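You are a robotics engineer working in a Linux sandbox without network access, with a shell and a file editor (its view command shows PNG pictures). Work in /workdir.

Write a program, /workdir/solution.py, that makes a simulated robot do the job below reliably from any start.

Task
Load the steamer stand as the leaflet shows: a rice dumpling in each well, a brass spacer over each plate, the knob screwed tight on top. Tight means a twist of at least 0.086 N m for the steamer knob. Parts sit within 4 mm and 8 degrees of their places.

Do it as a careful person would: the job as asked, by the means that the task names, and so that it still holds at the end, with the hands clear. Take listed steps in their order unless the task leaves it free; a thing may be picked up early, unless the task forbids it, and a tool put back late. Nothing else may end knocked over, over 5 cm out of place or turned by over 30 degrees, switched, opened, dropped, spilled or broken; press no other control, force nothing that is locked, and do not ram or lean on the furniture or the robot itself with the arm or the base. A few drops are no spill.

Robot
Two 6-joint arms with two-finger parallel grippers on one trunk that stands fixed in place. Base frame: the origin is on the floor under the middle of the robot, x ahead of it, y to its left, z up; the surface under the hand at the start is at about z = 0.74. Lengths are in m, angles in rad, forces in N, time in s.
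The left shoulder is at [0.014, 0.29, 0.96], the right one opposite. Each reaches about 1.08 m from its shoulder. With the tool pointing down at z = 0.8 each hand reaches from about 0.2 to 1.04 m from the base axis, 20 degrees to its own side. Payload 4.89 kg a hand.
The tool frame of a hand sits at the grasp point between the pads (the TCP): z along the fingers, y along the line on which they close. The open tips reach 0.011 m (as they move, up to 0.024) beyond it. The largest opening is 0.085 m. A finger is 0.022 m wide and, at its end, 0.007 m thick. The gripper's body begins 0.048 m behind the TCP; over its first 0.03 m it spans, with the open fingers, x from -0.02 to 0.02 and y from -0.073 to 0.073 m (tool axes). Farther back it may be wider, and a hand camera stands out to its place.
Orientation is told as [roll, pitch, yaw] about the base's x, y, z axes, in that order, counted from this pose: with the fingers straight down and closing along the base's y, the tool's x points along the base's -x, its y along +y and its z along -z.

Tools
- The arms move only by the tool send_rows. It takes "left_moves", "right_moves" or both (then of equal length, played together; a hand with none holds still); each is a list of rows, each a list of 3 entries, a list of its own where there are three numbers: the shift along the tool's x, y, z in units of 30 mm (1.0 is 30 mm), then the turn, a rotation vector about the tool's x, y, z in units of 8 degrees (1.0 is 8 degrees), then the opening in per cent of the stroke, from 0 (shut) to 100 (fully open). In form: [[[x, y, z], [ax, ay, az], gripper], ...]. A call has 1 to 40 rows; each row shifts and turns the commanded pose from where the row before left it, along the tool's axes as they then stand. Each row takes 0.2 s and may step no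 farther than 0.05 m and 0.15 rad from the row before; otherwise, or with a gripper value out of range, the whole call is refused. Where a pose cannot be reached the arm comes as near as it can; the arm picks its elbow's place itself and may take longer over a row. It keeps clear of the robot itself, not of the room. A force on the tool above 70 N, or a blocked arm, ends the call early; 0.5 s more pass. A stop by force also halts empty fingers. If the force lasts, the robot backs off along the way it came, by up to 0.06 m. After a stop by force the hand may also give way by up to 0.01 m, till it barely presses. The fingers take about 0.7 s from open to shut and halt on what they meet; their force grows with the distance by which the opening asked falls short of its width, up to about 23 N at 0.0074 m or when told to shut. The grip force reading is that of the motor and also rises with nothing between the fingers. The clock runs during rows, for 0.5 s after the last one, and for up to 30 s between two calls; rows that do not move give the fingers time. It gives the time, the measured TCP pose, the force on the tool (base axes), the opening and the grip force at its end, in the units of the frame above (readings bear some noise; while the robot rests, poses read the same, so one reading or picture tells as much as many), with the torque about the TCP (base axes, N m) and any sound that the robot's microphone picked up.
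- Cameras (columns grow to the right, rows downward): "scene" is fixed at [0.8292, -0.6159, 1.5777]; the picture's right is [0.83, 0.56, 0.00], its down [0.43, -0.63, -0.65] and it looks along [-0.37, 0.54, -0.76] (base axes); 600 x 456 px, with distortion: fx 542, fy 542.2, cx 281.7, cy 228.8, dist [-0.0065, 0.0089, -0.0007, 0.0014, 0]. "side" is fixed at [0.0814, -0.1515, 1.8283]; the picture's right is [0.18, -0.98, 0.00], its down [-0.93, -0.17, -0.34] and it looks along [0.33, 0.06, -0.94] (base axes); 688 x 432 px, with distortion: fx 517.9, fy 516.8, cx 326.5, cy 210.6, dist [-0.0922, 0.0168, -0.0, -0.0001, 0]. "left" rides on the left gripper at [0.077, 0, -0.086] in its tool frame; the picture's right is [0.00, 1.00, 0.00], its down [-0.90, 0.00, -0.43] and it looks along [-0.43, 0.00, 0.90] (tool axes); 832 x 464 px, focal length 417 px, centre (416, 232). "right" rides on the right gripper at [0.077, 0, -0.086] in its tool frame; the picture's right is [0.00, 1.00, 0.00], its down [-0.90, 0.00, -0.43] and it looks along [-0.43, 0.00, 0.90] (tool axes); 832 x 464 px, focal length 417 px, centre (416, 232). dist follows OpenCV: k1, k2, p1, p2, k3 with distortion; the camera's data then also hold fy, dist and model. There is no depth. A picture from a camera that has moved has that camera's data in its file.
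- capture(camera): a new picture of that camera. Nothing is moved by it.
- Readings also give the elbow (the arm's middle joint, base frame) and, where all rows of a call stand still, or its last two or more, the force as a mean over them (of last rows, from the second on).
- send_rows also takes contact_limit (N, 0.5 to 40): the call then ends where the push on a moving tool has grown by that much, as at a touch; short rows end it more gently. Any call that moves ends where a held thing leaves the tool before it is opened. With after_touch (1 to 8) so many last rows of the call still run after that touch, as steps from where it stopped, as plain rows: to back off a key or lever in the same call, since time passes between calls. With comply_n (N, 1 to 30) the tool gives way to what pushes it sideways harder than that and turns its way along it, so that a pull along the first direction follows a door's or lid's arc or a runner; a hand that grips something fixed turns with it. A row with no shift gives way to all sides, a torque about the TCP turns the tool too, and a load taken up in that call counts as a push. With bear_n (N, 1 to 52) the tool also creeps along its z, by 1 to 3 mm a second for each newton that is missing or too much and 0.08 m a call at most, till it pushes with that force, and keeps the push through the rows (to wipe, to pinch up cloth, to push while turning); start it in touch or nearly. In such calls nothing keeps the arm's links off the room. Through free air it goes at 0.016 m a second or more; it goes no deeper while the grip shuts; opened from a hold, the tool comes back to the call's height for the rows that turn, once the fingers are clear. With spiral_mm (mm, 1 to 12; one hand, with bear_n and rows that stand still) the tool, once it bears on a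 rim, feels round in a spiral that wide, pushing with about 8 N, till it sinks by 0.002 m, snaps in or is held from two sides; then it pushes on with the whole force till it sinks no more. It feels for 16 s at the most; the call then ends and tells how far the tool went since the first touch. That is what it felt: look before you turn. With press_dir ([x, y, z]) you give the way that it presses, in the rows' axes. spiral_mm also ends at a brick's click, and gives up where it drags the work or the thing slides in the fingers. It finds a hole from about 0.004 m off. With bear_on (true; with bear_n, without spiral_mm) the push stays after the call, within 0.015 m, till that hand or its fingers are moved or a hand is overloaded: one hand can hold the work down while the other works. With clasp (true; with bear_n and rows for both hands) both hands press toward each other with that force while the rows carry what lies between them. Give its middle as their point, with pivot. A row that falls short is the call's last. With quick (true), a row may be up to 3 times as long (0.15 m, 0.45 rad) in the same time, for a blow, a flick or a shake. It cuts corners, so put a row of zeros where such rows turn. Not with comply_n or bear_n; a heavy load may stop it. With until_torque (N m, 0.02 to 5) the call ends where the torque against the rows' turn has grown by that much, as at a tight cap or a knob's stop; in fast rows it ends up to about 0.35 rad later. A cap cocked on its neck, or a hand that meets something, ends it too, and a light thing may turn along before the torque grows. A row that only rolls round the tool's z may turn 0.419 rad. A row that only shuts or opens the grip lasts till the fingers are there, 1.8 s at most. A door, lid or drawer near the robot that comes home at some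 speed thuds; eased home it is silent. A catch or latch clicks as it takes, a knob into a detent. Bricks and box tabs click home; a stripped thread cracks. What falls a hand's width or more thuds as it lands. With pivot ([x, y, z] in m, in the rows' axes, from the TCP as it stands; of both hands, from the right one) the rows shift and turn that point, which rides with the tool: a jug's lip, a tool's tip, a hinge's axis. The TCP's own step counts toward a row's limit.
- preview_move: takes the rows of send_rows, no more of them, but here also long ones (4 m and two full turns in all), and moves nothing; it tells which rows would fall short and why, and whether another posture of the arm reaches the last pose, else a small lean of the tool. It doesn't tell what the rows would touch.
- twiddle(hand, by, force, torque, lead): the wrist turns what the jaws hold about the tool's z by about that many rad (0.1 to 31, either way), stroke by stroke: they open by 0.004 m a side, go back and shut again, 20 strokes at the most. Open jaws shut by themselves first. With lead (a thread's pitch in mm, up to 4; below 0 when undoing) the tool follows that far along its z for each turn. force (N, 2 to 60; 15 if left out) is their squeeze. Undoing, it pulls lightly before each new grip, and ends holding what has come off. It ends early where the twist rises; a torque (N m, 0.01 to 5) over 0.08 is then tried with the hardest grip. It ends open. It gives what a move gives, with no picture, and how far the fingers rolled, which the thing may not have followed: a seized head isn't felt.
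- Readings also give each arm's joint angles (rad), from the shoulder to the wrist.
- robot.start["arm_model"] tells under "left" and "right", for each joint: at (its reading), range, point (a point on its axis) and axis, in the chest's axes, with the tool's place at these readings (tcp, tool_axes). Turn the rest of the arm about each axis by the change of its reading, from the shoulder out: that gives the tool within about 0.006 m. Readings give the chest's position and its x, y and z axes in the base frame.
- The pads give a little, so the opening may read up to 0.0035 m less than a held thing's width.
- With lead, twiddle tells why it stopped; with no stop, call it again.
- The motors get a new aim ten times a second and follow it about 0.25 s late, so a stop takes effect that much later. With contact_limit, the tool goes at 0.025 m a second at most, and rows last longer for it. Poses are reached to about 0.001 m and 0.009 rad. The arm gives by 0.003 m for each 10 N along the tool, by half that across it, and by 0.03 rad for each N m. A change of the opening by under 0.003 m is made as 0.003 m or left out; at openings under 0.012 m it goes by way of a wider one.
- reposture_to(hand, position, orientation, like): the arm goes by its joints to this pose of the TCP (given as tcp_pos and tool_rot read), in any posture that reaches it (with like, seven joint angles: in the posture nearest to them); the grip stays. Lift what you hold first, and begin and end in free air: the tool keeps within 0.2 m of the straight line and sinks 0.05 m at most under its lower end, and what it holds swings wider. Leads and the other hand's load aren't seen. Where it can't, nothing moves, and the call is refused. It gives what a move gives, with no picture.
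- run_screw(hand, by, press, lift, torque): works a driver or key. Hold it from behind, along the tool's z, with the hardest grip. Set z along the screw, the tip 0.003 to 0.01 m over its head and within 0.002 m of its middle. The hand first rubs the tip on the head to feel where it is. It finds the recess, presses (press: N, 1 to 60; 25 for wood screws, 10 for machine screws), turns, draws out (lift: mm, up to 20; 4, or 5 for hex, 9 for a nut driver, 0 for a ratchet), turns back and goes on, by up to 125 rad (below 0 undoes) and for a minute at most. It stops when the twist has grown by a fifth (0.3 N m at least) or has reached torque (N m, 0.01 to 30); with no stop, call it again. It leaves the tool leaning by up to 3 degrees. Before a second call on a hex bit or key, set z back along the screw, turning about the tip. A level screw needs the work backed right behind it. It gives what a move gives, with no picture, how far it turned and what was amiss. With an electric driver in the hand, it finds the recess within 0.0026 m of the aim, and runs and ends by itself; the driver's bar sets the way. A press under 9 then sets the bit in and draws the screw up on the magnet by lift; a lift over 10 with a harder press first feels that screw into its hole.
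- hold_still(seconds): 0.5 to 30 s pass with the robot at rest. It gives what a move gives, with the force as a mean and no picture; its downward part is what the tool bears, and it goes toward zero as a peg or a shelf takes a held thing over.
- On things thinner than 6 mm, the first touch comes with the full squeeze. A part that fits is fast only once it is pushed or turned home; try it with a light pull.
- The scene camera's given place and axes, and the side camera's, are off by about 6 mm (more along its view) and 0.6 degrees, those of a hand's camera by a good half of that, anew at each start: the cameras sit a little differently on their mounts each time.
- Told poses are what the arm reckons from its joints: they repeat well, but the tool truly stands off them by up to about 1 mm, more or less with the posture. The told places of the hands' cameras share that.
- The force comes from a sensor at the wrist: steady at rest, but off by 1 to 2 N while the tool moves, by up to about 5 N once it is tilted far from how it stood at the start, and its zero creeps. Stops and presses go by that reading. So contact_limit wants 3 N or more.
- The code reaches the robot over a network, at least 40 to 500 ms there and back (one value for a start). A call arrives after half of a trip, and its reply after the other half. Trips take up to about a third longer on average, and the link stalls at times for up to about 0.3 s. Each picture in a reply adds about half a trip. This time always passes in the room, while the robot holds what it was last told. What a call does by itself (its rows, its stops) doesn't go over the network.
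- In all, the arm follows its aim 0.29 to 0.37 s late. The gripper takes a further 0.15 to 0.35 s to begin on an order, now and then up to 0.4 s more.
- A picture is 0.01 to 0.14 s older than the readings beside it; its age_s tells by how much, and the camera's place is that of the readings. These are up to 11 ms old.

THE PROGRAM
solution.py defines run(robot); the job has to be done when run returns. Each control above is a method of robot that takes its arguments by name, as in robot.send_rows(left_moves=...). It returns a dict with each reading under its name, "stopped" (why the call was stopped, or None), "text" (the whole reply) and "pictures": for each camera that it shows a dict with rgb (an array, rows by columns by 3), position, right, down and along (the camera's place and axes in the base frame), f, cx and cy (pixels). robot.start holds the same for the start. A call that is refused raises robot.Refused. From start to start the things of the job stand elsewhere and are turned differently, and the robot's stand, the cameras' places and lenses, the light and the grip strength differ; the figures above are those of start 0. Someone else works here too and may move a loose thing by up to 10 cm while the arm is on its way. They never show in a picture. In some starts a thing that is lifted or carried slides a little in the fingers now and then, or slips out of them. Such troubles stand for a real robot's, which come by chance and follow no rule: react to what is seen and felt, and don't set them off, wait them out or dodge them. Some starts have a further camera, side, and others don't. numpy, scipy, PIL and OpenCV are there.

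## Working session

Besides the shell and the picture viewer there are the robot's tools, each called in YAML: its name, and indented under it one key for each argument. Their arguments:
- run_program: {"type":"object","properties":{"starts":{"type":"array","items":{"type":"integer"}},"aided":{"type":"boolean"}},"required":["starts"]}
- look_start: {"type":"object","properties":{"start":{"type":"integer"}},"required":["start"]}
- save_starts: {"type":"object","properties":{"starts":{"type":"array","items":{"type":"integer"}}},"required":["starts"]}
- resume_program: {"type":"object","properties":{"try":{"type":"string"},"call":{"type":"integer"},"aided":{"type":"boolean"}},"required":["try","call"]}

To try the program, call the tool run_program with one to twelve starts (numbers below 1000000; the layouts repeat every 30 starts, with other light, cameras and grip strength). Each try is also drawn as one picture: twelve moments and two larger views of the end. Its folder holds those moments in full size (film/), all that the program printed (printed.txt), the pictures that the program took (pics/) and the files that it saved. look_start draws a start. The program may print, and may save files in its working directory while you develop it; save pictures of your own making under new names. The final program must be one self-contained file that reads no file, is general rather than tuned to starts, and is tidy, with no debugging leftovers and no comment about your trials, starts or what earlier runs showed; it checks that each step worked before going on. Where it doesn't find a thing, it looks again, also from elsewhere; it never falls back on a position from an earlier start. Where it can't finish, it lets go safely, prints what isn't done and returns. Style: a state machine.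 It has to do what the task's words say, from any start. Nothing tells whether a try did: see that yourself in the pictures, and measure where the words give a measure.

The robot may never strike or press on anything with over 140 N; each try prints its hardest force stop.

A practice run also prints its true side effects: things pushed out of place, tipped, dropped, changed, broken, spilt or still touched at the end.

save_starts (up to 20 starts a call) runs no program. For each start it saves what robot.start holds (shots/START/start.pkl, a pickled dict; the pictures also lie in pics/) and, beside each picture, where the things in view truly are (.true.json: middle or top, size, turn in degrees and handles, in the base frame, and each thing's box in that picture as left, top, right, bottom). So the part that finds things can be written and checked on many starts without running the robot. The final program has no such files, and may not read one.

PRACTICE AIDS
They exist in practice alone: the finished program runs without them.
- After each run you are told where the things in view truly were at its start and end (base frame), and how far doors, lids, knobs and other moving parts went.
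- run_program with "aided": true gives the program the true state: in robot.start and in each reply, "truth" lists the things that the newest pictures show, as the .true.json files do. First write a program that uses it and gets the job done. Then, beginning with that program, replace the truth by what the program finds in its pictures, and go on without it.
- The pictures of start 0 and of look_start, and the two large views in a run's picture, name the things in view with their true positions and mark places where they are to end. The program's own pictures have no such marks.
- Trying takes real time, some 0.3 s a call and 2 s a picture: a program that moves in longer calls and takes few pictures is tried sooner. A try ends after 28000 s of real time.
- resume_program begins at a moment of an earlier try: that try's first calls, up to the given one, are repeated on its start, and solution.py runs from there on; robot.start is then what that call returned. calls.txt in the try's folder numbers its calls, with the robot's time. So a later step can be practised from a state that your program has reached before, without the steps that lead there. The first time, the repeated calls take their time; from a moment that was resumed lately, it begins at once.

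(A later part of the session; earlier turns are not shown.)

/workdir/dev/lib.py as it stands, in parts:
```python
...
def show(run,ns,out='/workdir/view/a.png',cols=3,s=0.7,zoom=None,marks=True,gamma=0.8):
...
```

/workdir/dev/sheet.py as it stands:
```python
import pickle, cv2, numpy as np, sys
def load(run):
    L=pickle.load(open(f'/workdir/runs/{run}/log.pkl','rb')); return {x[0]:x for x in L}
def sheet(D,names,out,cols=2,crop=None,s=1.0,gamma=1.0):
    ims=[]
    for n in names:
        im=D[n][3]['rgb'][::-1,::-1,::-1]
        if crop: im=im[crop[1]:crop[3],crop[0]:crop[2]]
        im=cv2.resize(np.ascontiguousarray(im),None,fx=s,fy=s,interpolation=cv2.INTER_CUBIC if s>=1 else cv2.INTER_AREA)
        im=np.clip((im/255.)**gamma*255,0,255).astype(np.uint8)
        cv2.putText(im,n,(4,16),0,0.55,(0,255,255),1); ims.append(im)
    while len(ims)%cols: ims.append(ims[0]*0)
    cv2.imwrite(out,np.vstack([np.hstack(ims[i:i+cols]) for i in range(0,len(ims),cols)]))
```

```bash
cd /workdir; sed -n 331,600p src/f_job.py; cat dev/debug.py dev/lib.py dev/rep.py
```

```text
        scene.area = {side: scene.top.pos + (-0.02, 0.27 * hand.sign, 0) for side, hand in self.hands.items()}
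        return self.find_part

    def find_part(self):
        hand, scene, name = self.hand, self.scene, self.shape.name
        if scene.plates and not hand.calibrated:
            scene.view_stack(hand)
            scene.calibrate(hand, scene.top_shape, scene.top)
        if self.lost and self.shape is not PLATE:
            self.choices = scene.strays(hand, name)
            if self.choices:
                return self.inspect
        self.lost = False
        for point in scene.lookouts(hand, scene.area[hand.side]):
            scene.survey(hand, point, name)
            found = [s for s in scene.things if s.shape.name == name and self.misses_at(s) < 3]
            self.choices = ([s for s in found if s.match > FAINT or s.shape is PLATE]
                            or [s for s in found if scene.confirm(hand, s)])
            if self.choices and not hand.calibrated:
                return self.calibrate_on_board
            if any(scene.trusts(s) for s in self.choices):
                self.choices = [s for s in self.choices if scene.trusts(s)]
                return self.plan
            if self.choices:
                return self.inspect
        raise Defeat(f"no {name} is to be seen")

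    def calibrate_on_board(self):
        plate = min(self.choices, key=lambda s: apart(s.pose.pos, (0.6, 0.3)) + self.misses_at(s))
        self.scene.area[self.hand.side] = np.mean([s.pose.pos for s in self.choices], 0)
        self.misses.append(plate.pose.pos)
        self.scene.calibrate(self.hand, PLATE, plate.pose)
        self.misses.pop()
        return self.find_part

    def inspect(self):
        """Finds out how a part lies that may have fallen over."""
        scene, tumble = self.scene, TUMBLES[self.shape.name]
        part = self.part = max(self.choices, key=lambda s: s.match - 0.2 * self.misses_at(s))
        self.misses.append(part.pose.pos)
        views = scene.low_views(self.hand, part)
        if len(views) < 2:
            raise Trouble("the part cannot be seen from the side")
        pose, match = attitude(tumble, views, at_height(middle_of(part), scene.floor_at(middle_of(part))))
        if match < 0.45:
            raise Trouble("the part is not where it was")
        self.misses.pop()
        if pose.lean > 20 or scene.on_stack(pose.pos):
            part.pose = pose
            return self.reposition
        part.pose = Pose(at_height(middle_of(part), scene.floor_at(pose.pos)))
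        part.shape, self.choices = self.shape, [part]
        scene.upright.append(part.pose.pos)
        return self.plan

    def reposition(self):
        """Sets a part that has fallen, or stands awkwardly, on the tray, as nearly upright as the hand can turn it."""
        hand = self.hand
        self.count_try("it is first set on a free spot of the tray")
        self.misses.append(self.part.pose.pos)
        for _, grasp, release in self.rightings()[:30]:
            if hand.reaches(hand.route(grasp) + [raised(grasp), raised(release), release]):
                hand.travel(grasp.shifted(UP * 0.045), self.grip.open_to)
                self.take(grasp, self.part.pose)
                self.misses.pop()
                self.release = release
                self.put_down(release)
                return self.find_part
        raise Trouble("no grasp is within reach")

    def plan(self):
        """Chooses the part, the grasp and the way of setting it down, all within the arm's reach."""
        hand, options = self.hand, []
        for part in self.choices:
            obstacles = self.obstacles_near(part.pose.pos, part)
            for yaw in range(-180, 180, 10):
                for rank, rise in enumerate(self.grip.rises):
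                    grasp = self.grasp_pose(part.pose, yaw, rise)
                    cost = self.awkwardness(grasp, self.grip.open_to, obstacles)
                    if cost < math.inf and self.shape is PLATE:
                        cost += min([way[0] for way in self.berths(part, self.hold(grasp, part.pose))], default=math.inf)
                    options.append((cost + 0.6 * rank + 4 * (1 - part.match) + 2 * self.misses_at(part), part, grasp))
        for _, part, grasp in cheapest(options)[:24]:
            way = hand.route(grasp) + self.way_out(grasp, part)
            if hand.reaches(way) and self.choose_berth(part, self.hold(grasp, part.pose), way, 3):
                self.part, self.grasp = part, grasp
                return self.pick
        self.part = min(self.choices, key=self.misses_at)
        if self.shape is not PLATE:
            return self.reposition
        self.misses.append(self.part.pose.pos)
        raise Trouble("no grasp is within reach")

    def pick(self):
        hand, first = self.hand, self.part
        self.misses.append(first.pose.pos)
        hand.travel(self.grasp.shifted(UP * 0.045), self.grip.open_to)
        if self.shape is PLATE:
            close = search(PLATE, hand.look(), first.pose, doubt(0.003, 0.002, 3), 0.008, (-3, 0, 3))
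        else:
            close = search(self.shape, hand.look(), first.pose, doubt(0.003, 0.0002), 0.008)
        if not convinces(close):
            raise Trouble("the part is not where it was")
        if apart(close.pose.pos, first.pose.pos) > 0.004:
            self.count_try("the grasp is planned anew")
            first.pose = close.pose
            return self.plan
        part = fuse([first, close], first.pose, doubt(0.01, 0.003, 3))[0] if self.shape is PLATE else close.pose
        self.take(self.grasp.shifted(part.pos - first.pose.pos), part)
        self.misses.pop()
        return self.carry

    def carry(self):
        *low, high = self.way_out(self.hand.pose, self.part)
        self.hand.move(*low, stride=0.015)
        self.feel_held()
        self.hand.move(high, self.hovers(self.held)[0], stride=0.03)
        return self.aim

    def aim(self):
        """Measures the held part and the stack from just above the rod."""
        hand, sightings = self.hand, []
        for hover in self.hovers(self.held):
            if np.abs(hover.step_from(hand.pose)).max() > 0.012:
                hand.move(hover, stride=0.03)
            self.feel_held()
            view = hand.look(hide_fingers=False)
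            if self.shape is not DUMPLING:
                self.sight_held(view)
            sightings.append(self.sight_past_held(view))
        if not sightings[-1]:
            return self.follow_stand
        self.scene.note_top(hand, [s for s in sightings if s])
        return {"dumpling": self.set_dumpling, "knob": self.screw_knob}.get(self.shape.name, self.thread)

    def follow_stand(self):
        """The stand is not where it was: the free hand finds it again."""
        self.count_try("the stand is not where it was")
        scene = self.scene
        scout = scene.other(self.hand)
        view = scene.seek_stack(scout, scene.top.pos)
        if scene.plates:
            scene.read_wells(view)
        scout.park()
        if not self.choose_berth(self.part, self.held, [], 36):
            raise Defeat("the stand is out of reach")
        return self.aim

    def thread(self):
        """Slides a plate or a spacer down the rod."""
        hand, seat = self.hand, self.seat().pos[2]
        self.come_over_rod()
        if hand.feel(self.over_seat(max(ROD_TOP - 0.012, seat + 0.005), self.held), 4, 0.004):
            self.feel_for_rod()
            if self.foot() > ROD_TOP - 0.006:
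                raise Trouble("the hole did not find the rod")
        for force in (5, 7, 9):
            if not hand.feel(hand.pose.shifted(UP * (seat - 0.006 - self.foot())), force):
                raise Trouble("the part is not on the rod")
            if self.foot() < seat + 0.003:
                self.let_go(-0.07 * hand.pose.rot[:, 2])
                return self.check
        raise Trouble("the part does not go down to its place")

    def set_dumpling(self):
        hand = self.hand
        hand.move(self.over_seat(self.seat().pos[2] + 0.04, self.held), stride=0.03)
        self.feel_held()
        sighting = self.sight_past_held(hand.look(hide_fingers=False))
        if not sighting:
            raise Trouble("the plate is not seen under the dumpling")
        self.scene.note_top(hand, [sighting])
        goal = self.off_floor(self.seat() @ self.held.inverse())
        hand.move(goal.shifted(UP * 0.012), stride=0.01)
        if hand.feel(goal, 3, 0.002) and hand.pose.pos[2] > goal.pos[2] + 0.006:
            raise Trouble("the dumpling met something over its well")
        self.let_go(0.04 * UP)
        return self.check

    def screw_knob(self):
        self.come_over_rod()
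        if not self.hand.feel(self.over_seat(ROD_TOP - 0.008, self.held), 4, 0.003):
            raise Trouble("the knob missed the rod")
        if self.foot() > ROD_TOP - 0.001:
            self.feel_for_rod()
        return self.tighten

    def tighten(self):
        hand = self.hand
        for _ in range(6):
            reply = self.robot.twiddle(hand=hand.side, by=10, force=15, torque=TWIST, lead=1.0)
            hand.note(reply)
            hand.opening = hand.width
            if "torque asked for" in (reply["stopped"] or ""):
                self.let_go(0.04 * UP)
                return self.check
        raise Trouble("the knob does not come tight")

    def check(self):
        """Looks whether the step is done, and goes on or tries it again."""
        hand, scene = self.hand, self.scene
        if self.shape is DUMPLING:
            filled = len(scene.dumplings)
            scene.read_wells(scene.view_stack(hand))
            self.choices = scene.badly_seated()
            if self.choices:
                self.count_try("it is off the middle of its well")
                return self.plan
            if len(scene.dumplings) <= filled:
                self.count_try("it is not seen in its well")
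                self.lost = True
                scene.distrust(self.part)
                return self.find_part
            done = len(scene.dumplings) == 3
        elif self.sits(hand.look()) or self.sits(self.side_view()):
            done = True
        else:
            self.count_try("it is not seen in its place")
            return self.find_part
        self.tries, self.misses, self.lost = 0, [], False
        if done:
            print(f"{self.label}: done")
            if self.step + 1 == len(STEPS):
                return self.finish
            self.step += 1
        return self.find_part

    def recover(self):
        """Backs off. With the part still in the fingers it goes on; else it looks how things stand."""
        hand = self.hand
        if self.holds():
            hand.move(raised(hand.pose), stride=0.02)
            if self.release is None:
                return self.aim
            self.put_down(self.release)
            return self.find_part
        if self.held is not None:
            self.lost, self.held, self.release = True, None, None
            self.scene.distrust(self.part)
        if hand.opening < self.grip.open_to:
            hand.grip(self.grip.open_to)
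        hand.move(raised(hand.pose), stride=0.02)
        if self.scene.leaflet is None:
            return self.find_stand
        return self.check if self.lost and self.shape is not DUMPLING else self.find_part

    def finish(self):
        for hand in self.hands.values():
            hand.park()
        print("The steamer stand is loaded and the knob is tight.")

    def give_up(self, reason):
        """Puts back what is held, takes the hands away and tells what is left undone."""
        actions = [lambda: self.put_down(self.grasp)] if self.holds() else []
        for action in actions + [hand.park for hand in self.hands.values()]:
            try:
                action()
            except (Trouble, self.robot.Refused) as trouble:
                print(f"While clearing away: {trouble}")
        undone = ["the knob" if shape is KNOB else f"the {shape.name}{'s' * (shape is DUMPLING)} of tier {tier + 1}"
                  for shape, tier in STEPS[self.step:]]
        print(f"Stopped because {reason}. Not done: {', '.join(undone)}.")


def run(robot):
    Loader(robot).run()


# ======== dev only ========
import pickle, time, json, traceback
np.set_printoptions(precision=1, suppress=True, linewidth=200)
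_LOG = open('log.txt', 'w'); _ST = {'n': 0, 'truth': [], 't': 0, 'pics': []}
def log(*a): print(*a, file=_LOG, flush=True)
class _Robot:
    def __init__(s, r): s._r = r; s.start = r.start; s.Refused = r.Refused
    def __getattr__(s, name):
        f = getattr(s._r, name)
        def call(**kw):
            r = f(**kw); _ST['n'] += 1
            if r.get('truth'): _ST['truth'] = r['truth']
            _ST['t'] = r.get('time_s', _ST['t'])
            if name == 'hold_still': log(f"    #{_ST['n']} still g={r['right_gripper_force']}")
            elif name == 'preview_move':
                if 'fall short' in r['text']: log('    preview:', r['text'][:150])
            elif name != 'capture':
                sd = 'left' if 'left_moves' in kw or kw.get('hand') == 'left' else 'right'
                extra = {k: v for k, v in r.items() if not k.startswith(('left_', 'right_', 'chest')) and 'joints allow' not in k and k not in ('text', 'pictures', 'truth', 'time_s') and v is not None}
                opts = {k: v for k, v in kw.items() if not k.endswith('_moves') and k != 'press_dir'}
                log(f"    #{_ST['n']} t={_ST['t']} {sd[0]} {np.array(r[sd+'_tcp_pos'])*1000} w={r[sd+'_gripper_width']*1000:.1f} g={r[sd+'_gripper_force']} Fz={r[sd+'_force'][2]}", *[f'{k}={v}' for k, v in opts.items()], str(extra).replace('; the commanded pose is now the measured one', '').replace('the force on the tool changed by as much as was asked', 'TOUCH') if extra else '')
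            return r
        return call
def _near(shape, pose):
    name = {'plate': 'steamer plate', 'dumpling': 'rice dumpling', 'spacer': 'brass spacer', 'stand': 'steamer stand'}.get(shape.name, 'knob')
    c = pose.place(UP * shape.height / 2)
    T = [t for t in _ST['truth'] if name in t['name']]
    if not T: return ''
    t = min(T, key=lambda t: np.linalg.norm(t['centre'] - c))
    return f"err={(c - t['centre']) * 1000} tilt={t['tilt']}" + (f" dyaw={wrap(pose.yaw - t['yaw'] - 90, 120):.1f}" if shape.name == 'plate' else '')
def _desc(s): return f"{s.shape.name} m={s.match:.2f} sh={s.shown:.2f} sp={s.spots} p={s.pose.pos*1000} lean={s.pose.lean:.1f} {_near(s.shape, s.pose)}"
_look0 = Hand.look
def _look(self, *a, **k):
    v = _look0(self, *a, **k); v.tag = _ST['n']
    log(f"    #{_ST['n']} look {self.side} yaw={bearing(self.pose.rot[:,1])-90:.0f}")
    _ST['pics'].append(dict(n=_ST['n'], side=self.side, mount=self.mount, width=self.width, cal=self.calibrated, fits=[], state=_ST.get('state')))
    return v
Hand.look = _look
_best0, _detect0 = best_fit, detect
def best_fit(shape, view, *a, **k):
    s = _best0(shape, view, *a, **k)
    if not _ST.get('quiet'):
        log('      fit', _desc(s), 'OK' if convinces(s) else 'no'); _rec(s)
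    return s
def _rec(s):
    key = [k for k, v in globals().items() if v is s.shape] or [f'PLATES_ON_ROD[{PLATES_ON_ROD.index(s.shape)}]' if s.shape in PLATES_ON_ROD else f'TUMBLES["{s.shape.name}"].shape']
    _ST['pics'][-1]['fits'].append((key[0], s.pose.pos, s.pose.rot, s.match))
def detect(shape, view, *a, **k):
    _ST['quiet'] = True; F = _detect0(shape, view, *a, **k); _ST['quiet'] = False
    log('      detect', shape.name, ' '.join(f'{s.match:.2f}@{s.pose.pos[0]:.3f},{s.pose.pos[1]:.3f}' for s in F))
    for s in F: _rec(s)
    return F
def _wrap_state(name):
    C = Loader if hasattr(Loader, name) else Scene; f = getattr(C, name)
    def g(me, *a, **k):
        self = _ST['L']; sc = self.scene
        _ST['state'] = f'{name} {self.label}'; log(f"{name} [{self.label}] t={_ST['t']} call={_ST['n']} cpu={time.process_time():.0f}")
        try: r = f(me, *a, **k)
        except Exception as e: log('  !!', type(e).__name__, e); raise
        if name == 'plan' and self.grasp is not None: log(f"      grasp p={self.grasp.pos*1000} yaw={bearing(self.grasp.rot[:,1])-90:.0f} twist={self.hand.twist(self.grasp):.0f} well={self.well} seat_yaw={wrap(sc.top.yaw+self.seat_yaw):.0f} gap={1000*clearance(self.grasp,self.grip.open_to,self.grip.widths[1]-.004,sc.obstacles(self.part)):.1f}")
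        if name == 'calibrate': log('      mount', a[0].mount * 1000)
        if name == 'check' and sc.dumplings: log('      wells', {w: (s.pose.pos - sc.top.place(WELLS[w])) * 1000 for w, s in sc.dumplings.items()}, 'last', self.well, f'{wrap(sc.top.yaw + self.seat_yaw):.0f}')
        return r
    g.__name__ = name; setattr(C, name, g)
for _n in _STATES: _wrap_state(_n) if hasattr(Loader, _n) or hasattr(Scene, _n) else None
_held0, _top0 = Loader.sight_held, Scene.note_top
def _held(self, view):
    before = self.held; _held0(self, view); d = (self.hand.pose @ self.held).step_from(self.hand.pose @ before)
    log(f"      held {self.held.pos*1000} moved {d[:3]*1000} {np.degrees(d[3:])} {_near(self.shape, self.hand.pose @ self.held)}")
def _top(self, hand, S):
    _top0(self, hand, S); log(f"      top {self.top.pos*1000} yaw={self.top.yaw:.1f} {_near(self.top_shape, self.top)}")
Loader.sight_held, Scene.note_top = _held, _top
_att0, _fallen0 = attitude, detect_fallen
def attitude(tumble, views, point):
    _ST['quiet'] = True; pose, m = _att0(tumble, views, point); _ST['quiet'] = False
    log(f"      attitude m={m:.2f} lean={pose.lean:.0f} az={bearing(pose.rot[:,2]):.0f} at {tumble.middle(pose)*1000} {_near(tumble.shape, pose)}")
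    for P in _ST['pics'][-len(views):]: P['fits'].append((f'TUMBLES["{tumble.shape.name}"].shape', pose.pos, pose.rot, m)); P['point'] = point
    return pose, m
def detect_fallen(tumble, view, z):
    F = _fallen0(tumble, view, z)
    log('      fallen', tumble.shape.name, ' '.join(f'{s.match:.2f}@{middle_of(s)[0]:.3f},{middle_of(s)[1]:.3f}' for s in distinct(F))); return F
def _hook(L): pass
def run(robot):
    L = _ST['L'] = Loader(_Robot(robot)); _hook(L)
    try: L.run()
    except Exception: log(traceback.format_exc()); print(traceback.format_exc()[-900:])
    finally: pickle.dump(_ST['pics'], open('fits.pkl', 'wb'))
import sys, pickle, glob, time, types
sys.path.insert(0,'/workdir/dev')
import numpy as np
np.set_printoptions(precision=2,suppress=True,linewidth=170)
_src=''.join(open(f).read() for f in sorted(glob.glob('/workdir/src/*.py')))
exec(compile(_src,'solution','exec'))
from sheet import load
def draw(view, items, crop=None, s=2, gamma=0.8, label=''):
    im=np.clip((view.rgb[:,:,::-1]/255.)**gamma*255,0,255).astype(np.uint8)
    im=im.copy(); edge=cv2.morphologyEx(view.clear,cv2.MORPH_GRADIENT,np.ones((2,2),np.uint8))>0; im[edge]=(255,128,0)
    im=cv2.resize(im,None,fx=s,fy=s,interpolation=cv2.INTER_CUBIC)
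    for shape,pose in items:
        _,px,_=view.edges_of(shape,pose)
        for u in px: cv2.circle(im,tuple(np.round(np.clip((u+.5)*s-.5,-9999,9999)).astype(int).tolist()),1,(0,0,255),-1)
        for u in view.project(pose.place(shape.spots)): cv2.circle(im,tuple(np.round(np.clip((u+.5)*s-.5,-9999,9999)).astype(int).tolist()),int(4*s),(0,255,0),1)
    if crop is not None:
        cx,cy,w,h=crop; im=cv2.getRectSubPix(im,(int(w*s),int(h*s)),(float(int(cx*s)),float(int(cy*s))))
    im=np.ascontiguousarray(im[::-1,::-1]); cv2.putText(im,label,(4,14),0,0.45,(0,255,255),1)
    return im
def tile(ims,out,cols):
    ims=list(ims)
    while len(ims)%cols: ims.append(ims[0]*0)
    cv2.imwrite(out,np.vstack([np.hstack(ims[i:i+cols]) for i in range(0,len(ims),cols)]))
def truths(rec,name): return [t for t in rec[4] if t['name']==name]
def tpose(t,h): return Pose(np.array(t['centre'])-UP*h/2, about_z(t['yaw']+90))
CAM=Pose(np.array([0.077,0,-0.0866]),Rotation.from_matrix(np.array([[0,1,0],[-0.903,0,-0.429],[-0.429,0,0.903]]).T).as_matrix())
MOUNTS=pickle.load(open('/workdir/dev/mounts.pkl','rb'))
def mview(rec,m,margin=4):
    v=View(rec[3],m); H=v.told@CAM.inverse()
    if margin:
        v=v.without([H.place(p) for p in finger_parts(rec[2][rec[1]+'_gripper_width'])],margin)
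    v.hand=H
    return v
import json, os
def run_dir(r): return glob.glob(f'/workdir/runs/{r}')[0]
def pic_of(run,n,side=None):
    F=[f for f in sorted(glob.glob(f'{run_dir(run)}/pics/*.png'),key=lambda f:int(os.path.basename(f).split('_')[0])) if not os.path.basename(f).startswith('000')]
    N=sorted(fits_of(run)); f=F[len(F)-len(N)+N.index(n)]; j=json.load(open(f[:-4]+'.json'))
    j['rgb']=cv2.imread(f)[:,:,::-1]; return j
def fits_of(run): return {p['n']:p for p in pickle.load(open(run_dir(run)+'/fits.pkl','rb'))}
def view_of(run,n,margin=3):
    P=fits_of(run)[n]; v=View(pic_of(run,n,P['side']),P['mount']); H=v.told@CAMERA.inverse()
    if margin: v=v.without([H.place(p) for p in finger_parts(P['width'])],margin)
    v.hand=H; v.rec=P; v.items=[(eval(k),Pose(p,r)) for k,p,r,m in P['fits']]
    return v
def show(run,ns,out='/workdir/view/a.png',cols=3,s=0.7,zoom=None,marks=True,gamma=0.8):
    ims=[]
    for n in ns:
        r,n=(run,n) if isinstance(n,int) else n
        v=view_of(r,n); lab=f"{r} #{n} {v.rec['state']}"
        crop=(416,232,740,464) if not zoom else (*v.project(v.items[0][1].place(UP*.012)),zoom,zoom)
        ims.append(draw(v,v.items if marks else [],crop,s,gamma,lab))
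    tile(ims,out,cols)
import sys,re,glob
for r in sorted(glob.glob(f'/workdir/runs/{sys.argv[1]}*')):
    try: L=open(r+'/log.txt').read().split('\n')
    except Exception: continue
    print('==',r.split('/')[-1], [l for l in L if re.match(r'\w+ \[',l)][-1])
    st=''
    for i,l in enumerate(L):
        if re.match(r'\w+ \[',l): st=re.sub(r' cpu.*','',l)
        if '!!' in l: print('  ',i+1,st,l.strip()[:110])
        elif 'spiral_mm' in l: print('  ',i+1,st,'SPIRAL')
        elif 'attitude' in l: print('  ',i+1,l.strip()[:120])
        elif re.match(r'follow_stand|reposition',l): print('  ',i+1,st)
        elif 'held [' in l:
            m=re.search(r'moved \[([^\]]*)\] \[([^\]]*)\]',l); d=[abs(float(x)) for x in m[1].split()]; a=[abs(float(x)) for x in m[2].split()]
            if max(d)>2.5 or max(a)>4: print('  ',i+1,st,l.strip()[:130])
```

```bash
cd /workdir; ls runs | tail -8; python3 dev/rep.py 025 | sed -n 1,80p
```

```text
023_start5
024_start5
025_start0
025_start13
025_start2
025_start23
025_start29
025_start5
== 025_start0 give_up [dumpling of tier 3] t=1371.6 call=858 cpu=345
   615 aim [dumpling of tier 3] t=539.0 call=375 !! Trouble the fingers do not hold the part
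   695 attitude m=0.33 lean=133 az=-36 at [228.5 -57.7 760.2] err=[-174.9  -76.6  -14.9] tilt=0
   696 inspect [dumpling of tier 3] t=604.4 call=426 !! Trouble the part is not where it was
   745 inspect [dumpling of tier 3] t=689.5 call=472 !! Trouble the part cannot be seen from the side
   794 inspect [dumpling of tier 3] t=764.6 call=510 !! Trouble the part cannot be seen from the side
   829 inspect [dumpling of tier 3] t=818.5 call=530 !! Trouble the part cannot be seen from the side
   851 attitude m=0.47 lean=144 az=136 at [ 280.9 -186.9  758.2] err=[-126.9 -202.   -17.5] tilt=0
   852 reposition [dumpling of tier 3] t=868.4 call=558
   905 reposition [dumpling of tier 3] t=868.4 call=558 !! Trouble the fingers find nothing to hold
   949 inspect [dumpling of tier 3] t=989.9 call=640 !! Trouble the part cannot be seen from the side
   965 attitude m=0.33 lean=93 az=179 at [ 225.8 -190.   761. ] err=[-184.7 -206.9  -11.2] tilt=0
   966 inspect [dumpling of tier 3] t=1010.0 call=648 !! Trouble the part is not where it was
   983 attitude m=0.34 lean=130 az=17 at [ 227.1 -173.9  759.3] err=[-175.6 -189.9  -15.6] tilt=0
   984 inspect [dumpling of tier 3] t=1036.7 call=662 !! Trouble the part is not where it was
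   1101 inspect [dumpling of tier 3] t=1207.1 call=737 !! Trouble stopped in row 14 (right hand): the force on the tool passed its limit at 84 N (the readings are fr
   1132 attitude m=0.34 lean=40 az=-17 at [ 186.7 -169.1  755.3] err=[-216.5 -186.9  -13.2] tilt=0
   1133 inspect [dumpling of tier 3] t=1261.3 call=781 !! Trouble the part is not where it was
   1149 attitude m=0.49 lean=142 az=173 at [ 283.2 -181.   758.2] err=[-125.6 -197.7  -17.4] tilt=0
   1150 reposition [dumpling of tier 3] t=1301.5 call=805
   1203 reposition [dumpling of tier 3] t=1301.5 call=805 !! Trouble the fingers find nothing to hold
== 025_start13 give_up [dumpling of tier 1] t=742.5 call=1642 cpu=82
   286 reposition [dumpling of tier 1] t=185.6 call=243
   382 reposition [dumpling of tier 1] t=231.1 call=358
   479 reposition [dumpling of tier 1] t=279.3 call=474
   582 reposition [dumpling of tier 1] t=331.6 call=596
   678 reposition [dumpling of tier 1] t=377.2 call=711
   776 reposition [dumpling of tier 1] t=423.3 call=828
   872 reposition [dumpling of tier 1] t=466.8 call=943
   968 reposition [dumpling of tier 1] t=511.5 call=1058
   1064 reposition [dumpling of tier 1] t=555.4 call=1173
   1161 reposition [dumpling of tier 1] t=601.4 call=1289
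   1257 reposition [dumpling of tier 1] t=645.0 call=1404
   1360 reposition [dumpling of tier 1] t=696.9 call=1526
   1457 reposition [dumpling of tier 1] t=742.5 call=1642
   1458 reposition [dumpling of tier 1] t=742.5 call=1642 !! Defeat too many tries
== 025_start2 give_up [plate of tier 1] t=313.0 call=182 cpu=26
   56 follow_stand [plate of tier 1] t=52.5 call=37
   79 follow_stand [plate of tier 1] t=75.9 call=50
   102 follow_stand [plate of tier 1] t=98.9 call=63
   125 follow_stand [plate of tier 1] t=121.7 call=76
   141 aim [plate of tier 1] t=136.9 call=85 !! Trouble the part is not seen in the fingers
   147 aim [plate of tier 1] t=143.8 call=88 held [21.9  0.4 38. ] moved [ 0.6  0.4 -3.9] [-0.5 -1.9 -1.9] err=[0.3 0.3 1.1] tilt=3 dyaw=-0.8
   154 follow_stand [plate of tier 1] t=146.4 call=91
   177 follow_stand [plate of tier 1] t=169.4 call=104
   193 aim [plate of tier 1] t=186.2 call=113 held [22.9 -0.1 41.7] moved [ 0.4 -0.1 -3.1] [-0.2 -2.8  0.2] err=[-0.5 -0.5  1.5] tilt=3 dyaw=0.4
   200 follow_stand [plate of tier 1] t=194.2 call=117
   223 follow_stand [plate of tier 1] t=217.1 call=130
   246 follow_stand [plate of tier 1] t=240.2 call=143
   269 follow_stand [plate of tier 1] t=263.0 call=156
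   292 follow_stand [plate of tier 1] t=288.1 call=169
   315 follow_stand [plate of tier 1] t=313.0 call=182
   316 follow_stand [plate of tier 1] t=313.0 call=182 !! Defeat too many tries
== 025_start23 finish [knob] t=836.5 call=477 cpu=47
   49 aim [plate of tier 1] t=45.1 call=34 held [19.5 -0.1 34.5] moved [-0.  -0.1 -0.6] [ 0.1 -0.3 -4.9] err=[1.5 0.5 0.1] tilt=0 dyaw=-0.1
   300 thread [spacer of tier 1] t=246.3 call=187 SPIRAL
   330 aim [plate of tier 2] t=289.6 call=208 held [19.2 -0.1 33.8] moved [ 0.3 -0.2 -0. ] [-0.2 -0.5  4.8] err=[1.5 0.2 0.8] tilt=1 dyaw=-0.0
   342 thread [plate of tier 2] t=292.0 call=211 SPIRAL
   550 aim [plate of tier 3] t=472.3 call=338 held [19.5 -0.1 33.9] moved [-0.2 -0.  -0.2] [-0.  -0.2 -5. ] err=[1.5 0.5 0.5] tilt=0 dyaw=-0.6
== 025_start29 finish [knob] t=1254.6 call=654 cpu=130
   194 pick [dumpling of tier 1] t=182.2 call=125 !! Trouble the part is not where it was
   268 aim [dumpling of tier 1] t=250.9 call=169 !! Trouble the fingers do not hold the part
   295 attitude m=0.85 lean=3 az=129 at [464.3 -64.9 769.6] err=[0.1 0.3 2.1] tilt=3
   296 reposition [dumpling of tier 1] t=295.0 call=200
   397 thread [spacer of tier 1] t=400.4 call=261 SPIRAL
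   780 attitude m=0.93 lean=2 az=-133 at [ 404.7 -225.   758.6] err=[0.6 0.9 2.1] tilt=0
   838 pick [spacer of tier 3] t=828.0 call=533 !! Trouble the fingers met something on the way down
   854 attitude m=0.89 lean=0 az=-10 at [ 281.8 -284.4  749.4] err=[-0.2  0.6  0.4] tilt=0
   871 aim [spacer of tier 3] t=889.9 call=562 held [17.1 -1.4 33.2] moved [-0.1 -1.4 -5.4] [-2.7  1.5 -0. ] err=[-1.6  0.3  1.6] tilt=3
   883 thread [spacer of tier 3] t=892.5 call=565 SPIRAL
   906 attitude m=0.78 lean=90 az=139 at [ 388.4 -324.3  759.6]
   907 reposition [knob] t=952.6 call=586
   930 attitude m=0.82 lean=90 az=139 at [ 537.  -253.5  758.9]
   931 reposition [knob] t=1000.8 call=610
   954 attitude m=0.95 lean=1 az=164 at [ 541.6 -255.3  761.3]
== 025_start5 finish [knob] t=828.0 call=454 cpu=46
   263 thread [spacer of tier 1] t=223.1 call=165 SPIRAL
   644 carry [dumpling of tier 3] t=554.3 call=395 !! Trouble stopped in row 1 (right hand): the held thing left the tool; the commanded pose is now the measured
```

```bash
cd /workdir; sed -n 760,935p runs/025_start29/log.txt | cut -c1-210 | grep -v "still g="
```

```text
      fit plate m=0.83 sh=1.00 sp=17 p=[503.7 -51.6 844.3] lean=0.4 err=[0.7 1.3 0.3] tilt=0 dyaw=0.5 OK
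      top [503.7 -51.6 844.2] yaw=-162.5 err=[0.7 1.3 0.2] tilt=0 dyaw=0.5
      fit dumpling m=1.00 sh=1.00 sp=0 p=[462.4 -65.1 846.8] lean=0.0 err=[0.4 0.9 0.3] tilt=1 OK
      fit dumpling m=0.25 sh=1.00 sp=0 p=[539.5 -73.9 846.7] lean=0.0 err=[ -4.5 -33.9  46.2] tilt=0 no
      fit dumpling m=1.00 sh=1.00 sp=0 p=[513.2 -10.1 847.1] lean=0.0 err=[0.2 1.9 0.6] tilt=0 OK
      wells {0: array([-0.8, -0.7,  0.3]), 2: array([0.3, 0. , 0.1])} last 2 58
find_part [dumpling of tier 3] t=754.6 call=486 cpu=68
    #488 t=757.9 r [ 443.4 -274.  1051.1] w=85.1 g=0.1 Fz=0.5 
    #489 look right yaw=0
      detect dumpling 0.94@0.404,-0.225
      detect spacer 0.77@0.282,-0.285
      detect knob 0.90@0.343,-0.356
      fallen dumpling 0.73@0.404,-0.226
inspect [dumpling of tier 3] t=757.9 call=489 cpu=78
    #494 t=772.9 r [ 344.6 -209.8  829.7] w=85.1 g=0.1 Fz=-2.1 
    #495 look right yaw=-15
    #497 t=778.5 r [ 388.4 -285.   828.9] w=85.1 g=0.1 Fz=0.0 
    #498 look right yaw=75
    #500 t=783.1 r [ 448.  -270.2  828.8] w=85.1 g=0.0 Fz=1.2 
    #501 look right yaw=-225
      attitude m=0.93 lean=2 az=-133 at [ 404.7 -225.   758.6] err=[0.6 0.9 2.1] tilt=0
plan [dumpling of tier 3] t=783.1 call=501 cpu=79
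      grasp p=[ 404.2 -225.1  773.5] yaw=10 twist=0 well=1 seat_yaw=-22 gap=30.0
pick [dumpling of tier 3] t=783.1 call=503 cpu=79
    #504 t=791.3 r [ 404.6 -226.2  818.8] w=47.1 g=0.1 Fz=-0.7 
    #505 look right yaw=10
      fit dumpling m=1.00 sh=1.00 sp=0 p=[ 405.3 -225.3  744.2] lean=0.0 err=[1.3 0.7 0.7] tilt=0 OK
    #506 t=792.8 r [ 405.5 -226.1  801.9] w=47.1 g=0.0 Fz=-0.4 
    #507 t=794.9 r [ 405.5 -226.5  774.1] w=47.1 g=0.1 Fz=-0.5 contact_limit=3.5 
    #508 t=797.5 r [ 405.5 -226.5  773.7] w=35.3 g=1.2 Fz=-0.1 
carry [dumpling of tier 3] t=803.8 call=513 cpu=79
    #514 t=805.7 r [ 405.4 -226.5  821.1] w=35.3 g=0.5 Fz=-1.9 
    #515 t=808.9 r [535.6 -80.6 953.8] w=35.3 g=1.0 Fz=-1.1 
aim [dumpling of tier 3] t=808.9 call=515 cpu=79
    #516 look right yaw=-22
      fit plate m=0.79 sh=0.74 sp=11 p=[503.  -52.5 844.1] lean=0.6 err=[-0.2  0.4  0.1] tilt=0 dyaw=0.6 OK
      top [502.9 -52.5 844.1] yaw=-162.4 err=[-0.2  0.4  0.1] tilt=0 dyaw=0.6
set_dumpling [dumpling of tier 3] t=808.9 call=516 cpu=80
    #517 t=810.7 r [534.7 -82.  916.5] w=35.3 g=0.8 Fz=-1.1 
    #518 look right yaw=-23
      fit plate m=0.79 sh=0.69 sp=10 p=[503.  -52.4 844.4] lean=0.7 err=[-0.1  0.5  0.4] tilt=0 dyaw=0.6 OK
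      top [503.  -52.4 844.3] yaw=-162.4 err=[-0.1  0.5  0.3] tilt=0 dyaw=0.6
    #519 t=812.9 r [534.2 -81.1 892.5] w=35.3 g=0.8 Fz=-0.8 
    #520 t=815.2 r [534.  -81.4 880.6] w=35.3 g=0.6 Fz=-0.7 contact_limit=3 
    #521 t=816.6 r [534.  -81.4 880.7] w=44.1 g=0.1 Fz=-0.8 
    #522 t=818.1 r [533.9 -81.4 920.5] w=44.1 g=0.1 Fz=-1.0 
check [dumpling of tier 3] t=818.1 call=522 cpu=80
    #524 t=820.2 r [517.6 -59.9 976.8] w=85.1 g=0.1 Fz=0.1 
    #525 look right yaw=-22
      fit plate m=0.87 sh=1.00 sp=16 p=[503.2 -52.1 844.5] lean=0.8 err=[0.1 0.8 0.5] tilt=0 dyaw=0.6 OK
      top [503.2 -52.1 844.3] yaw=-162.4 err=[0.1 0.8 0.3] tilt=0 dyaw=0.6
      fit dumpling m=1.00 sh=1.00 sp=0 p=[461.9 -65.7 846.8] lean=0.0 err=[-0.1  0.3  0.3] tilt=1 OK
      fit dumpling m=1.00 sh=1.00 sp=0 p=[533.2 -82.7 847.1] lean=0.0 err=[0.2 0.3 0.6] tilt=4 OK
      fit dumpling m=0.95 sh=1.00 sp=0 p=[512.7 -10.9 847.3] lean=0.0 err=[-0.3  1.1  0.8] tilt=0 OK
      wells {0: array([-0.7, -0.7,  0.4]), 1: array([-1.4, -1.9,  0.3]), 2: array([ 0.4, -0.2,  0.1])} last 1 -22
find_part [spacer of tier 3] t=820.2 call=525 cpu=80
    #527 t=823.1 r [ 444.4 -274.3 1049.5] w=85.1 g=0.2 Fz=-0.4 
    #528 look right yaw=-0
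      detect dumpling 
      detect spacer 0.73@0.282,-0.285
      detect knob 0.89@0.343,-0.356
    #530 t=828.0 r [ 278.2 -293.2  960.7] w=85.1 g=0.0 Fz=-0.4 
    #531 look right yaw=50
      fit spacer m=0.90 sh=1.00 sp=0 p=[ 282.5 -284.7  739.6] lean=0.1 err=[ 0.5  0.3 -0.4] tilt=0 OK
plan [spacer of tier 3] t=828.0 call=531 cpu=82
      grasp p=[ 286.4 -287.9  767.6] yaw=-220 twist=156 well=None seat_yaw=18 gap=-3.0
pick [spacer of tier 3] t=828.0 call=533 cpu=82
    #534 t=833.5 r [ 285.1 -289.6  812.5] w=36.5 g=0.1 Fz=1.7 
    #535 look right yaw=-220
      fit spacer m=0.73 sh=1.00 sp=0 p=[ 282.  -283.3  739.5] lean=0.1 err=[-0.   1.7 -0.5] tilt=0 OK
    #536 t=835.0 r [ 286.5 -287.1  795.2] w=36.5 g=0.1 Fz=1.5 
    #537 t=837.0 r [ 286.7 -287.2  777. ] w=36.5 g=0.1 Fz=3.0 contact_limit=3.5 {'stopped': "stopped in row 6 (right hand): TOUCH; the commanded pose now lies on the row's line, as far along as the tool got", '
    #538 t=838.3 r [ 286.5 -287.2  777. ] w=36.5 g=0.3 Fz=1.7 contact_limit=3.5 {'stopped': "stopped in row 3 (right hand): TOUCH; the commanded pose now lies on the row's line, as far along as the tool got", '
  !! Trouble the fingers met something on the way down
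recover [spacer of tier 3] t=838.3 call=538 cpu=82
    #539 t=841.1 r [ 288.4 -287.   960.8] w=36.5 g=0.1 Fz=1.6 
find_part [spacer of tier 3] t=841.1 call=539 cpu=82
    #541 t=846.3 r [ 444.4 -275.7 1049.8] w=85.1 g=0.0 Fz=-0.2 
    #542 look right yaw=-0
      detect dumpling 
      detect spacer 0.80@0.282,-0.285
      detect knob 0.94@0.343,-0.356
      fallen spacer 0.67@0.285,-0.285
inspect [spacer of tier 3] t=846.3 call=542 cpu=91
    #547 t=861.5 r [ 299.4 -226.1  820.9] w=85.1 g=0.0 Fz=-2.0 
    #548 look right yaw=-105
    #550 t=866.2 r [ 240.2 -241.7  820.5] w=85.1 g=0.1 Fz=-2.8 
    #551 look right yaw=-45
    preview: right hand would fall short: row 7, 8, 9, 10, 11, 12, 13, 14, 15, 16, 17, 18, 19, 20 (row 7: the arm would meet the robot's body; short by 0.007 m and
      attitude m=0.89 lean=0 az=-10 at [ 281.8 -284.4  749.4] err=[-0.2  0.6  0.4] tilt=0
plan [spacer of tier 3] t=866.2 call=552 cpu=92
    preview: right hand would fall short: row 7, 8, 9, 10, 11, 12, 13, 14, 15, 16, 17, 18, 19, 20, 21, 22, 23, 24, 25, 26, 27, 28, 29, 30, 31 (row 7: the arm would
      grasp p=[ 283.9 -280.2  771. ] yaw=-100 twist=-127 well=None seat_yaw=28 gap=-3.4
pick [spacer of tier 3] t=866.2 call=555 cpu=92
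    #556 t=872.0 r [ 283.4 -281.   816.3] w=36.5 g=0.0 Fz=-2.3 
    #557 look right yaw=-100
      fit spacer m=0.92 sh=1.00 sp=0 p=[ 281.2 -284.9  739.8] lean=0.1 err=[-0.8  0.1 -0.2] tilt=0 OK
    #558 t=873.5 r [ 283.5 -279.6  798. ] w=36.5 g=0.0 Fz=-1.3 
    #559 t=875.6 r [ 282.2 -280.7  771. ] w=36.9 g=0.1 Fz=-1.6 contact_limit=3.5 
    #560 t=881.5 r [ 282.3 -280.4  771.4] w=24.3 g=21.5 Fz=-0.9 
carry [spacer of tier 3] t=881.5 call=560 cpu=92
    #561 t=884.4 r [ 349.6 -280.7  817.1] w=23.2 g=21.7 Fz=-5.9 
    #562 t=889.9 r [493.  -51.  957.5] w=20.5 g=22.3 Fz=-2.7 
aim [spacer of tier 3] t=889.9 call=562 cpu=92
    #563 look right yaw=-2
      fit spacer m=0.87 sh=1.00 sp=0 p=[499.9 -52.4 919.5] lean=3.5 err=[0.1 0.  0.5] tilt=3 OK
      held [17.1 -1.4 33.2] moved [-0.1 -1.4 -5.4] [-2.7  1.5 -0. ] err=[-1.6  0.3  1.6] tilt=3
      fit plate m=0.68 sh=0.77 sp=14 p=[503.3 -52.5 844.7] lean=0.2 err=[0.3 0.4 0.7] tilt=0 dyaw=0.6 OK
    #564 t=892.5 r [493.4 -57.9 956.5] w=20.5 g=21.3 Fz=-1.6 
    #565 look right yaw=27
      fit spacer m=0.87 sh=1.00 sp=0 p=[500.4 -55.1 918.4] lean=3.4 err=[0.4 0.5 0.4] tilt=3 OK
      held [17.  -1.5 33.7] moved [ 0.4  0.1 -0.3] [-0.2  0.2 -0. ] err=[-1.2 -0.3  1.4] tilt=3
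      fit plate m=0.70 sh=0.76 sp=10 p=[503.5 -52.5 844.5] lean=0.2 err=[0.4 0.6 0.5] tilt=0 dyaw=0.6 OK
      top [503.4 -52.5 844.6] yaw=-162.4 err=[0.4 0.5 0.6] tilt=0 dyaw=0.6
thread [spacer of tier 3] t=892.5 call=565 cpu=92
    #566 t=894.1 r [497.8 -57.1 950.6] w=20.5 g=22.0 Fz=-2.1 
    #567 t=895.5 r [497.9 -56.8 940.5] w=20.5 g=22.5 Fz=-2.4 
    #568 t=897.0 r [498.6 -56.7 936.6] w=20.5 g=22.1 Fz=-2.0 contact_limit=4 {'stopped': "stopped in row 3 (right hand): TOUCH; the commanded pose now lies on the row's line, as far along as the tool got", 'sto
    #569 t=921.9 r [500.2 -57.6 909.9] w=20.5 g=22.2 Fz=0.2 bear_n=4 spiral_mm=4 {'the right tool went since the first touch': [0.0024, -0.0013, -0.0011]}
    #570 t=923.1 r [500.1 -57.7 909.7] w=20.5 g=22.1 Fz=-0.4 contact_limit=5 {'stopped': "stopped in row 2 (right hand): TOUCH; the commanded pose now lies on the row's line, as far along as the tool got", 'sto
    #571 t=925.4 r [500.2 -57.6 909.6] w=33.4 g=0.1 Fz=-0.8 
    #572 t=927.0 r [463.3 -80.8 966.2] w=33.4 g=0.0 Fz=-1.3 
check [spacer of tier 3] t=927.0 call=572 cpu=92
    #573 look right yaw=29
      fit plate m=0.55 sh=1.00 sp=13 p=[507.4 -51.9 844.7] lean=0.2 err=[0.4 0.2 0.7] tilt=0 dyaw=0.2 OK
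      top [507.5 -51.8 844.6] yaw=-156.8 err=[0.5 0.2 0.6] tilt=0 dyaw=0.2
      fit spacer m=0.82 sh=1.00 sp=0 p=[508.1 -51.6 871.4] lean=0.1 err=[ 2.1  1.4 -0.6] tilt=0 OK
      wells {0: array([-6.5,  2.8, -0.3]), 1: array([-8.3, -5.5, -0. ]), 2: array([ 0.2, -1.3,  0.4])} last None 33
find_part [knob] t=927.0 call=573 cpu=92
    #575 t=930.4 r [ 443.6 -275.  1050.7] w=85.1 g=0.0 Fz=-0.2 
    #576 look right yaw=-0
      detect dumpling 0.66@0.390,-0.322
      detect spacer 
      detect knob 
      fallen knob 0.95@0.389,-0.326
inspect [knob] t=930.4 call=576 cpu=103
    #581 t=947.9 r [ 420.1 -273.9  827.9] w=85.1 g=0.2 Fz=-1.7 
    #582 look right yaw=-120
    #584 t=952.6 r [ 358.6 -273.6  827. ] w=85.1 g=0.1 Fz=-3.5 
    #585 look right yaw=-60
    preview: right hand would fall short: row 9, 10, 11, 12, 13, 14, 15, 16, 17, 18, 19, 20 (row 9: the arm would meet the robot's body; short by 0.003 m and 0.052
      attitude m=0.78 lean=90 az=139 at [ 388.4 -324.3  759.6] 
reposition [knob] t=952.6 call=586 cpu=104
    #588 t=958.1 r [ 389.  -324.   824.2] w=46.0 g=0.0 Fz=0.2 
    #589 t=959.2 r [ 388.3 -325.3  805.5] w=46.0 g=0.1 Fz=-0.5 
    #590 t=961.3 r [ 388.5 -325.1  777.5] w=46.0 g=0.0 Fz=-0.8 contact_limit=3.5 
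    #591 t=963.0 r [ 388.5 -325.1  777.6] w=28.9 g=22.0 Fz=-0.1 
    #592 t=967.3 r [ 559.8 -273.8  790.2] w=28.9 g=22.0 Fz=1.7 
    #593 t=969.4 r [ 559.8 -274.   777.5] w=28.9 g=22.2 Fz=3.2 contact_limit=3 {'stopped': "stopped in row 5 (right hand): TOUCH; the commanded pose now lies on the row's line, as far along as the tool got", 's
    #594 t=971.1 r [ 559.8 -274.   777.5] w=43.7 g=0.1 Fz=2.4 
    #595 t=972.6 r [ 559.  -274.1  827.3] w=43.7 g=0.0 Fz=1.6 
find_part [knob] t=972.6 call=595 cpu=104
    #597 t=975.9 r [ 525.  -294.4 1049.7] w=85.1 g=0.1 Fz=-0.3 
    #598 look right yaw=-0
      detect dumpling 0.56@0.540,-0.258
      detect spacer 
      detect knob 
      fallen knob 0.91@0.537,-0.253 0.79@0.684,0.090
inspect [knob] t=975.9 call=598 cpu=115
    #603 t=991.4 r [ 474.2 -253.5  830.2] w=85.1 g=0.2 Fz=-2.5 
    #604 look right yaw=-0
    #606 t=996.1 r [ 506.3 -305.5  828.9] w=85.1 g=0.1 Fz=0.5 
    #607 look right yaw=60
    #609 t=1000.8 r [ 568.  -307.1  829.4] w=85.1 g=0.0 Fz=1.3 
    #610 look right yaw=-240
      attitude m=0.82 lean=90 az=139 at [ 537.  -253.5  758.9] 
reposition [knob] t=1000.8 call=610 cpu=116
    #612 t=1009.6 r [ 530.7 -249.3  819. ] w=46.0 g=0.1 Fz=-2.4 
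    #613 t=1010.7 r [ 531.7 -249.   801.2] w=46.0 g=0.0 Fz=-2.3 
    #614 t=1012.8 r [ 531.6 -249.4  773.2] w=46.0 g=0.0 Fz=-2.0 contact_limit=3.5 
    #615 t=1014.4 r [ 531.5 -249.3  773.3] w=28.9 g=21.2 Fz=-2.0 
```

```bash
cd /workdir; python3 -c "
exec(open('dev/lib.py').read())
show('025_start29',[542,557,576,598],s=0.8,cols=2)
"; ls runs/025_start29; cat runs/025_start29/printed.txt | tail -20
```

```text
calls.txt
film
film.png
fits.pkl
log.txt
pics
printed.txt
solution.py
plate of tier 1: done
dumpling of tier 1: the part is not where it was
dumpling of tier 1: it is off the middle of its well
dumpling of tier 1: the fingers do not hold the part
dumpling of tier 1: it is first set on a free spot of the tray
dumpling of tier 1: done
spacer of tier 1: done
plate of tier 2: done
dumpling of tier 2: done
spacer of tier 2: done
plate of tier 3: done
dumpling of tier 3: done
spacer of tier 3: the fingers met something on the way down
spacer of tier 3: done
knob: it is first set on a free spot of the tray
knob: it is first set on a free spot of the tray
knob: done
The steamer stand is loaded and the knob is tight.
```

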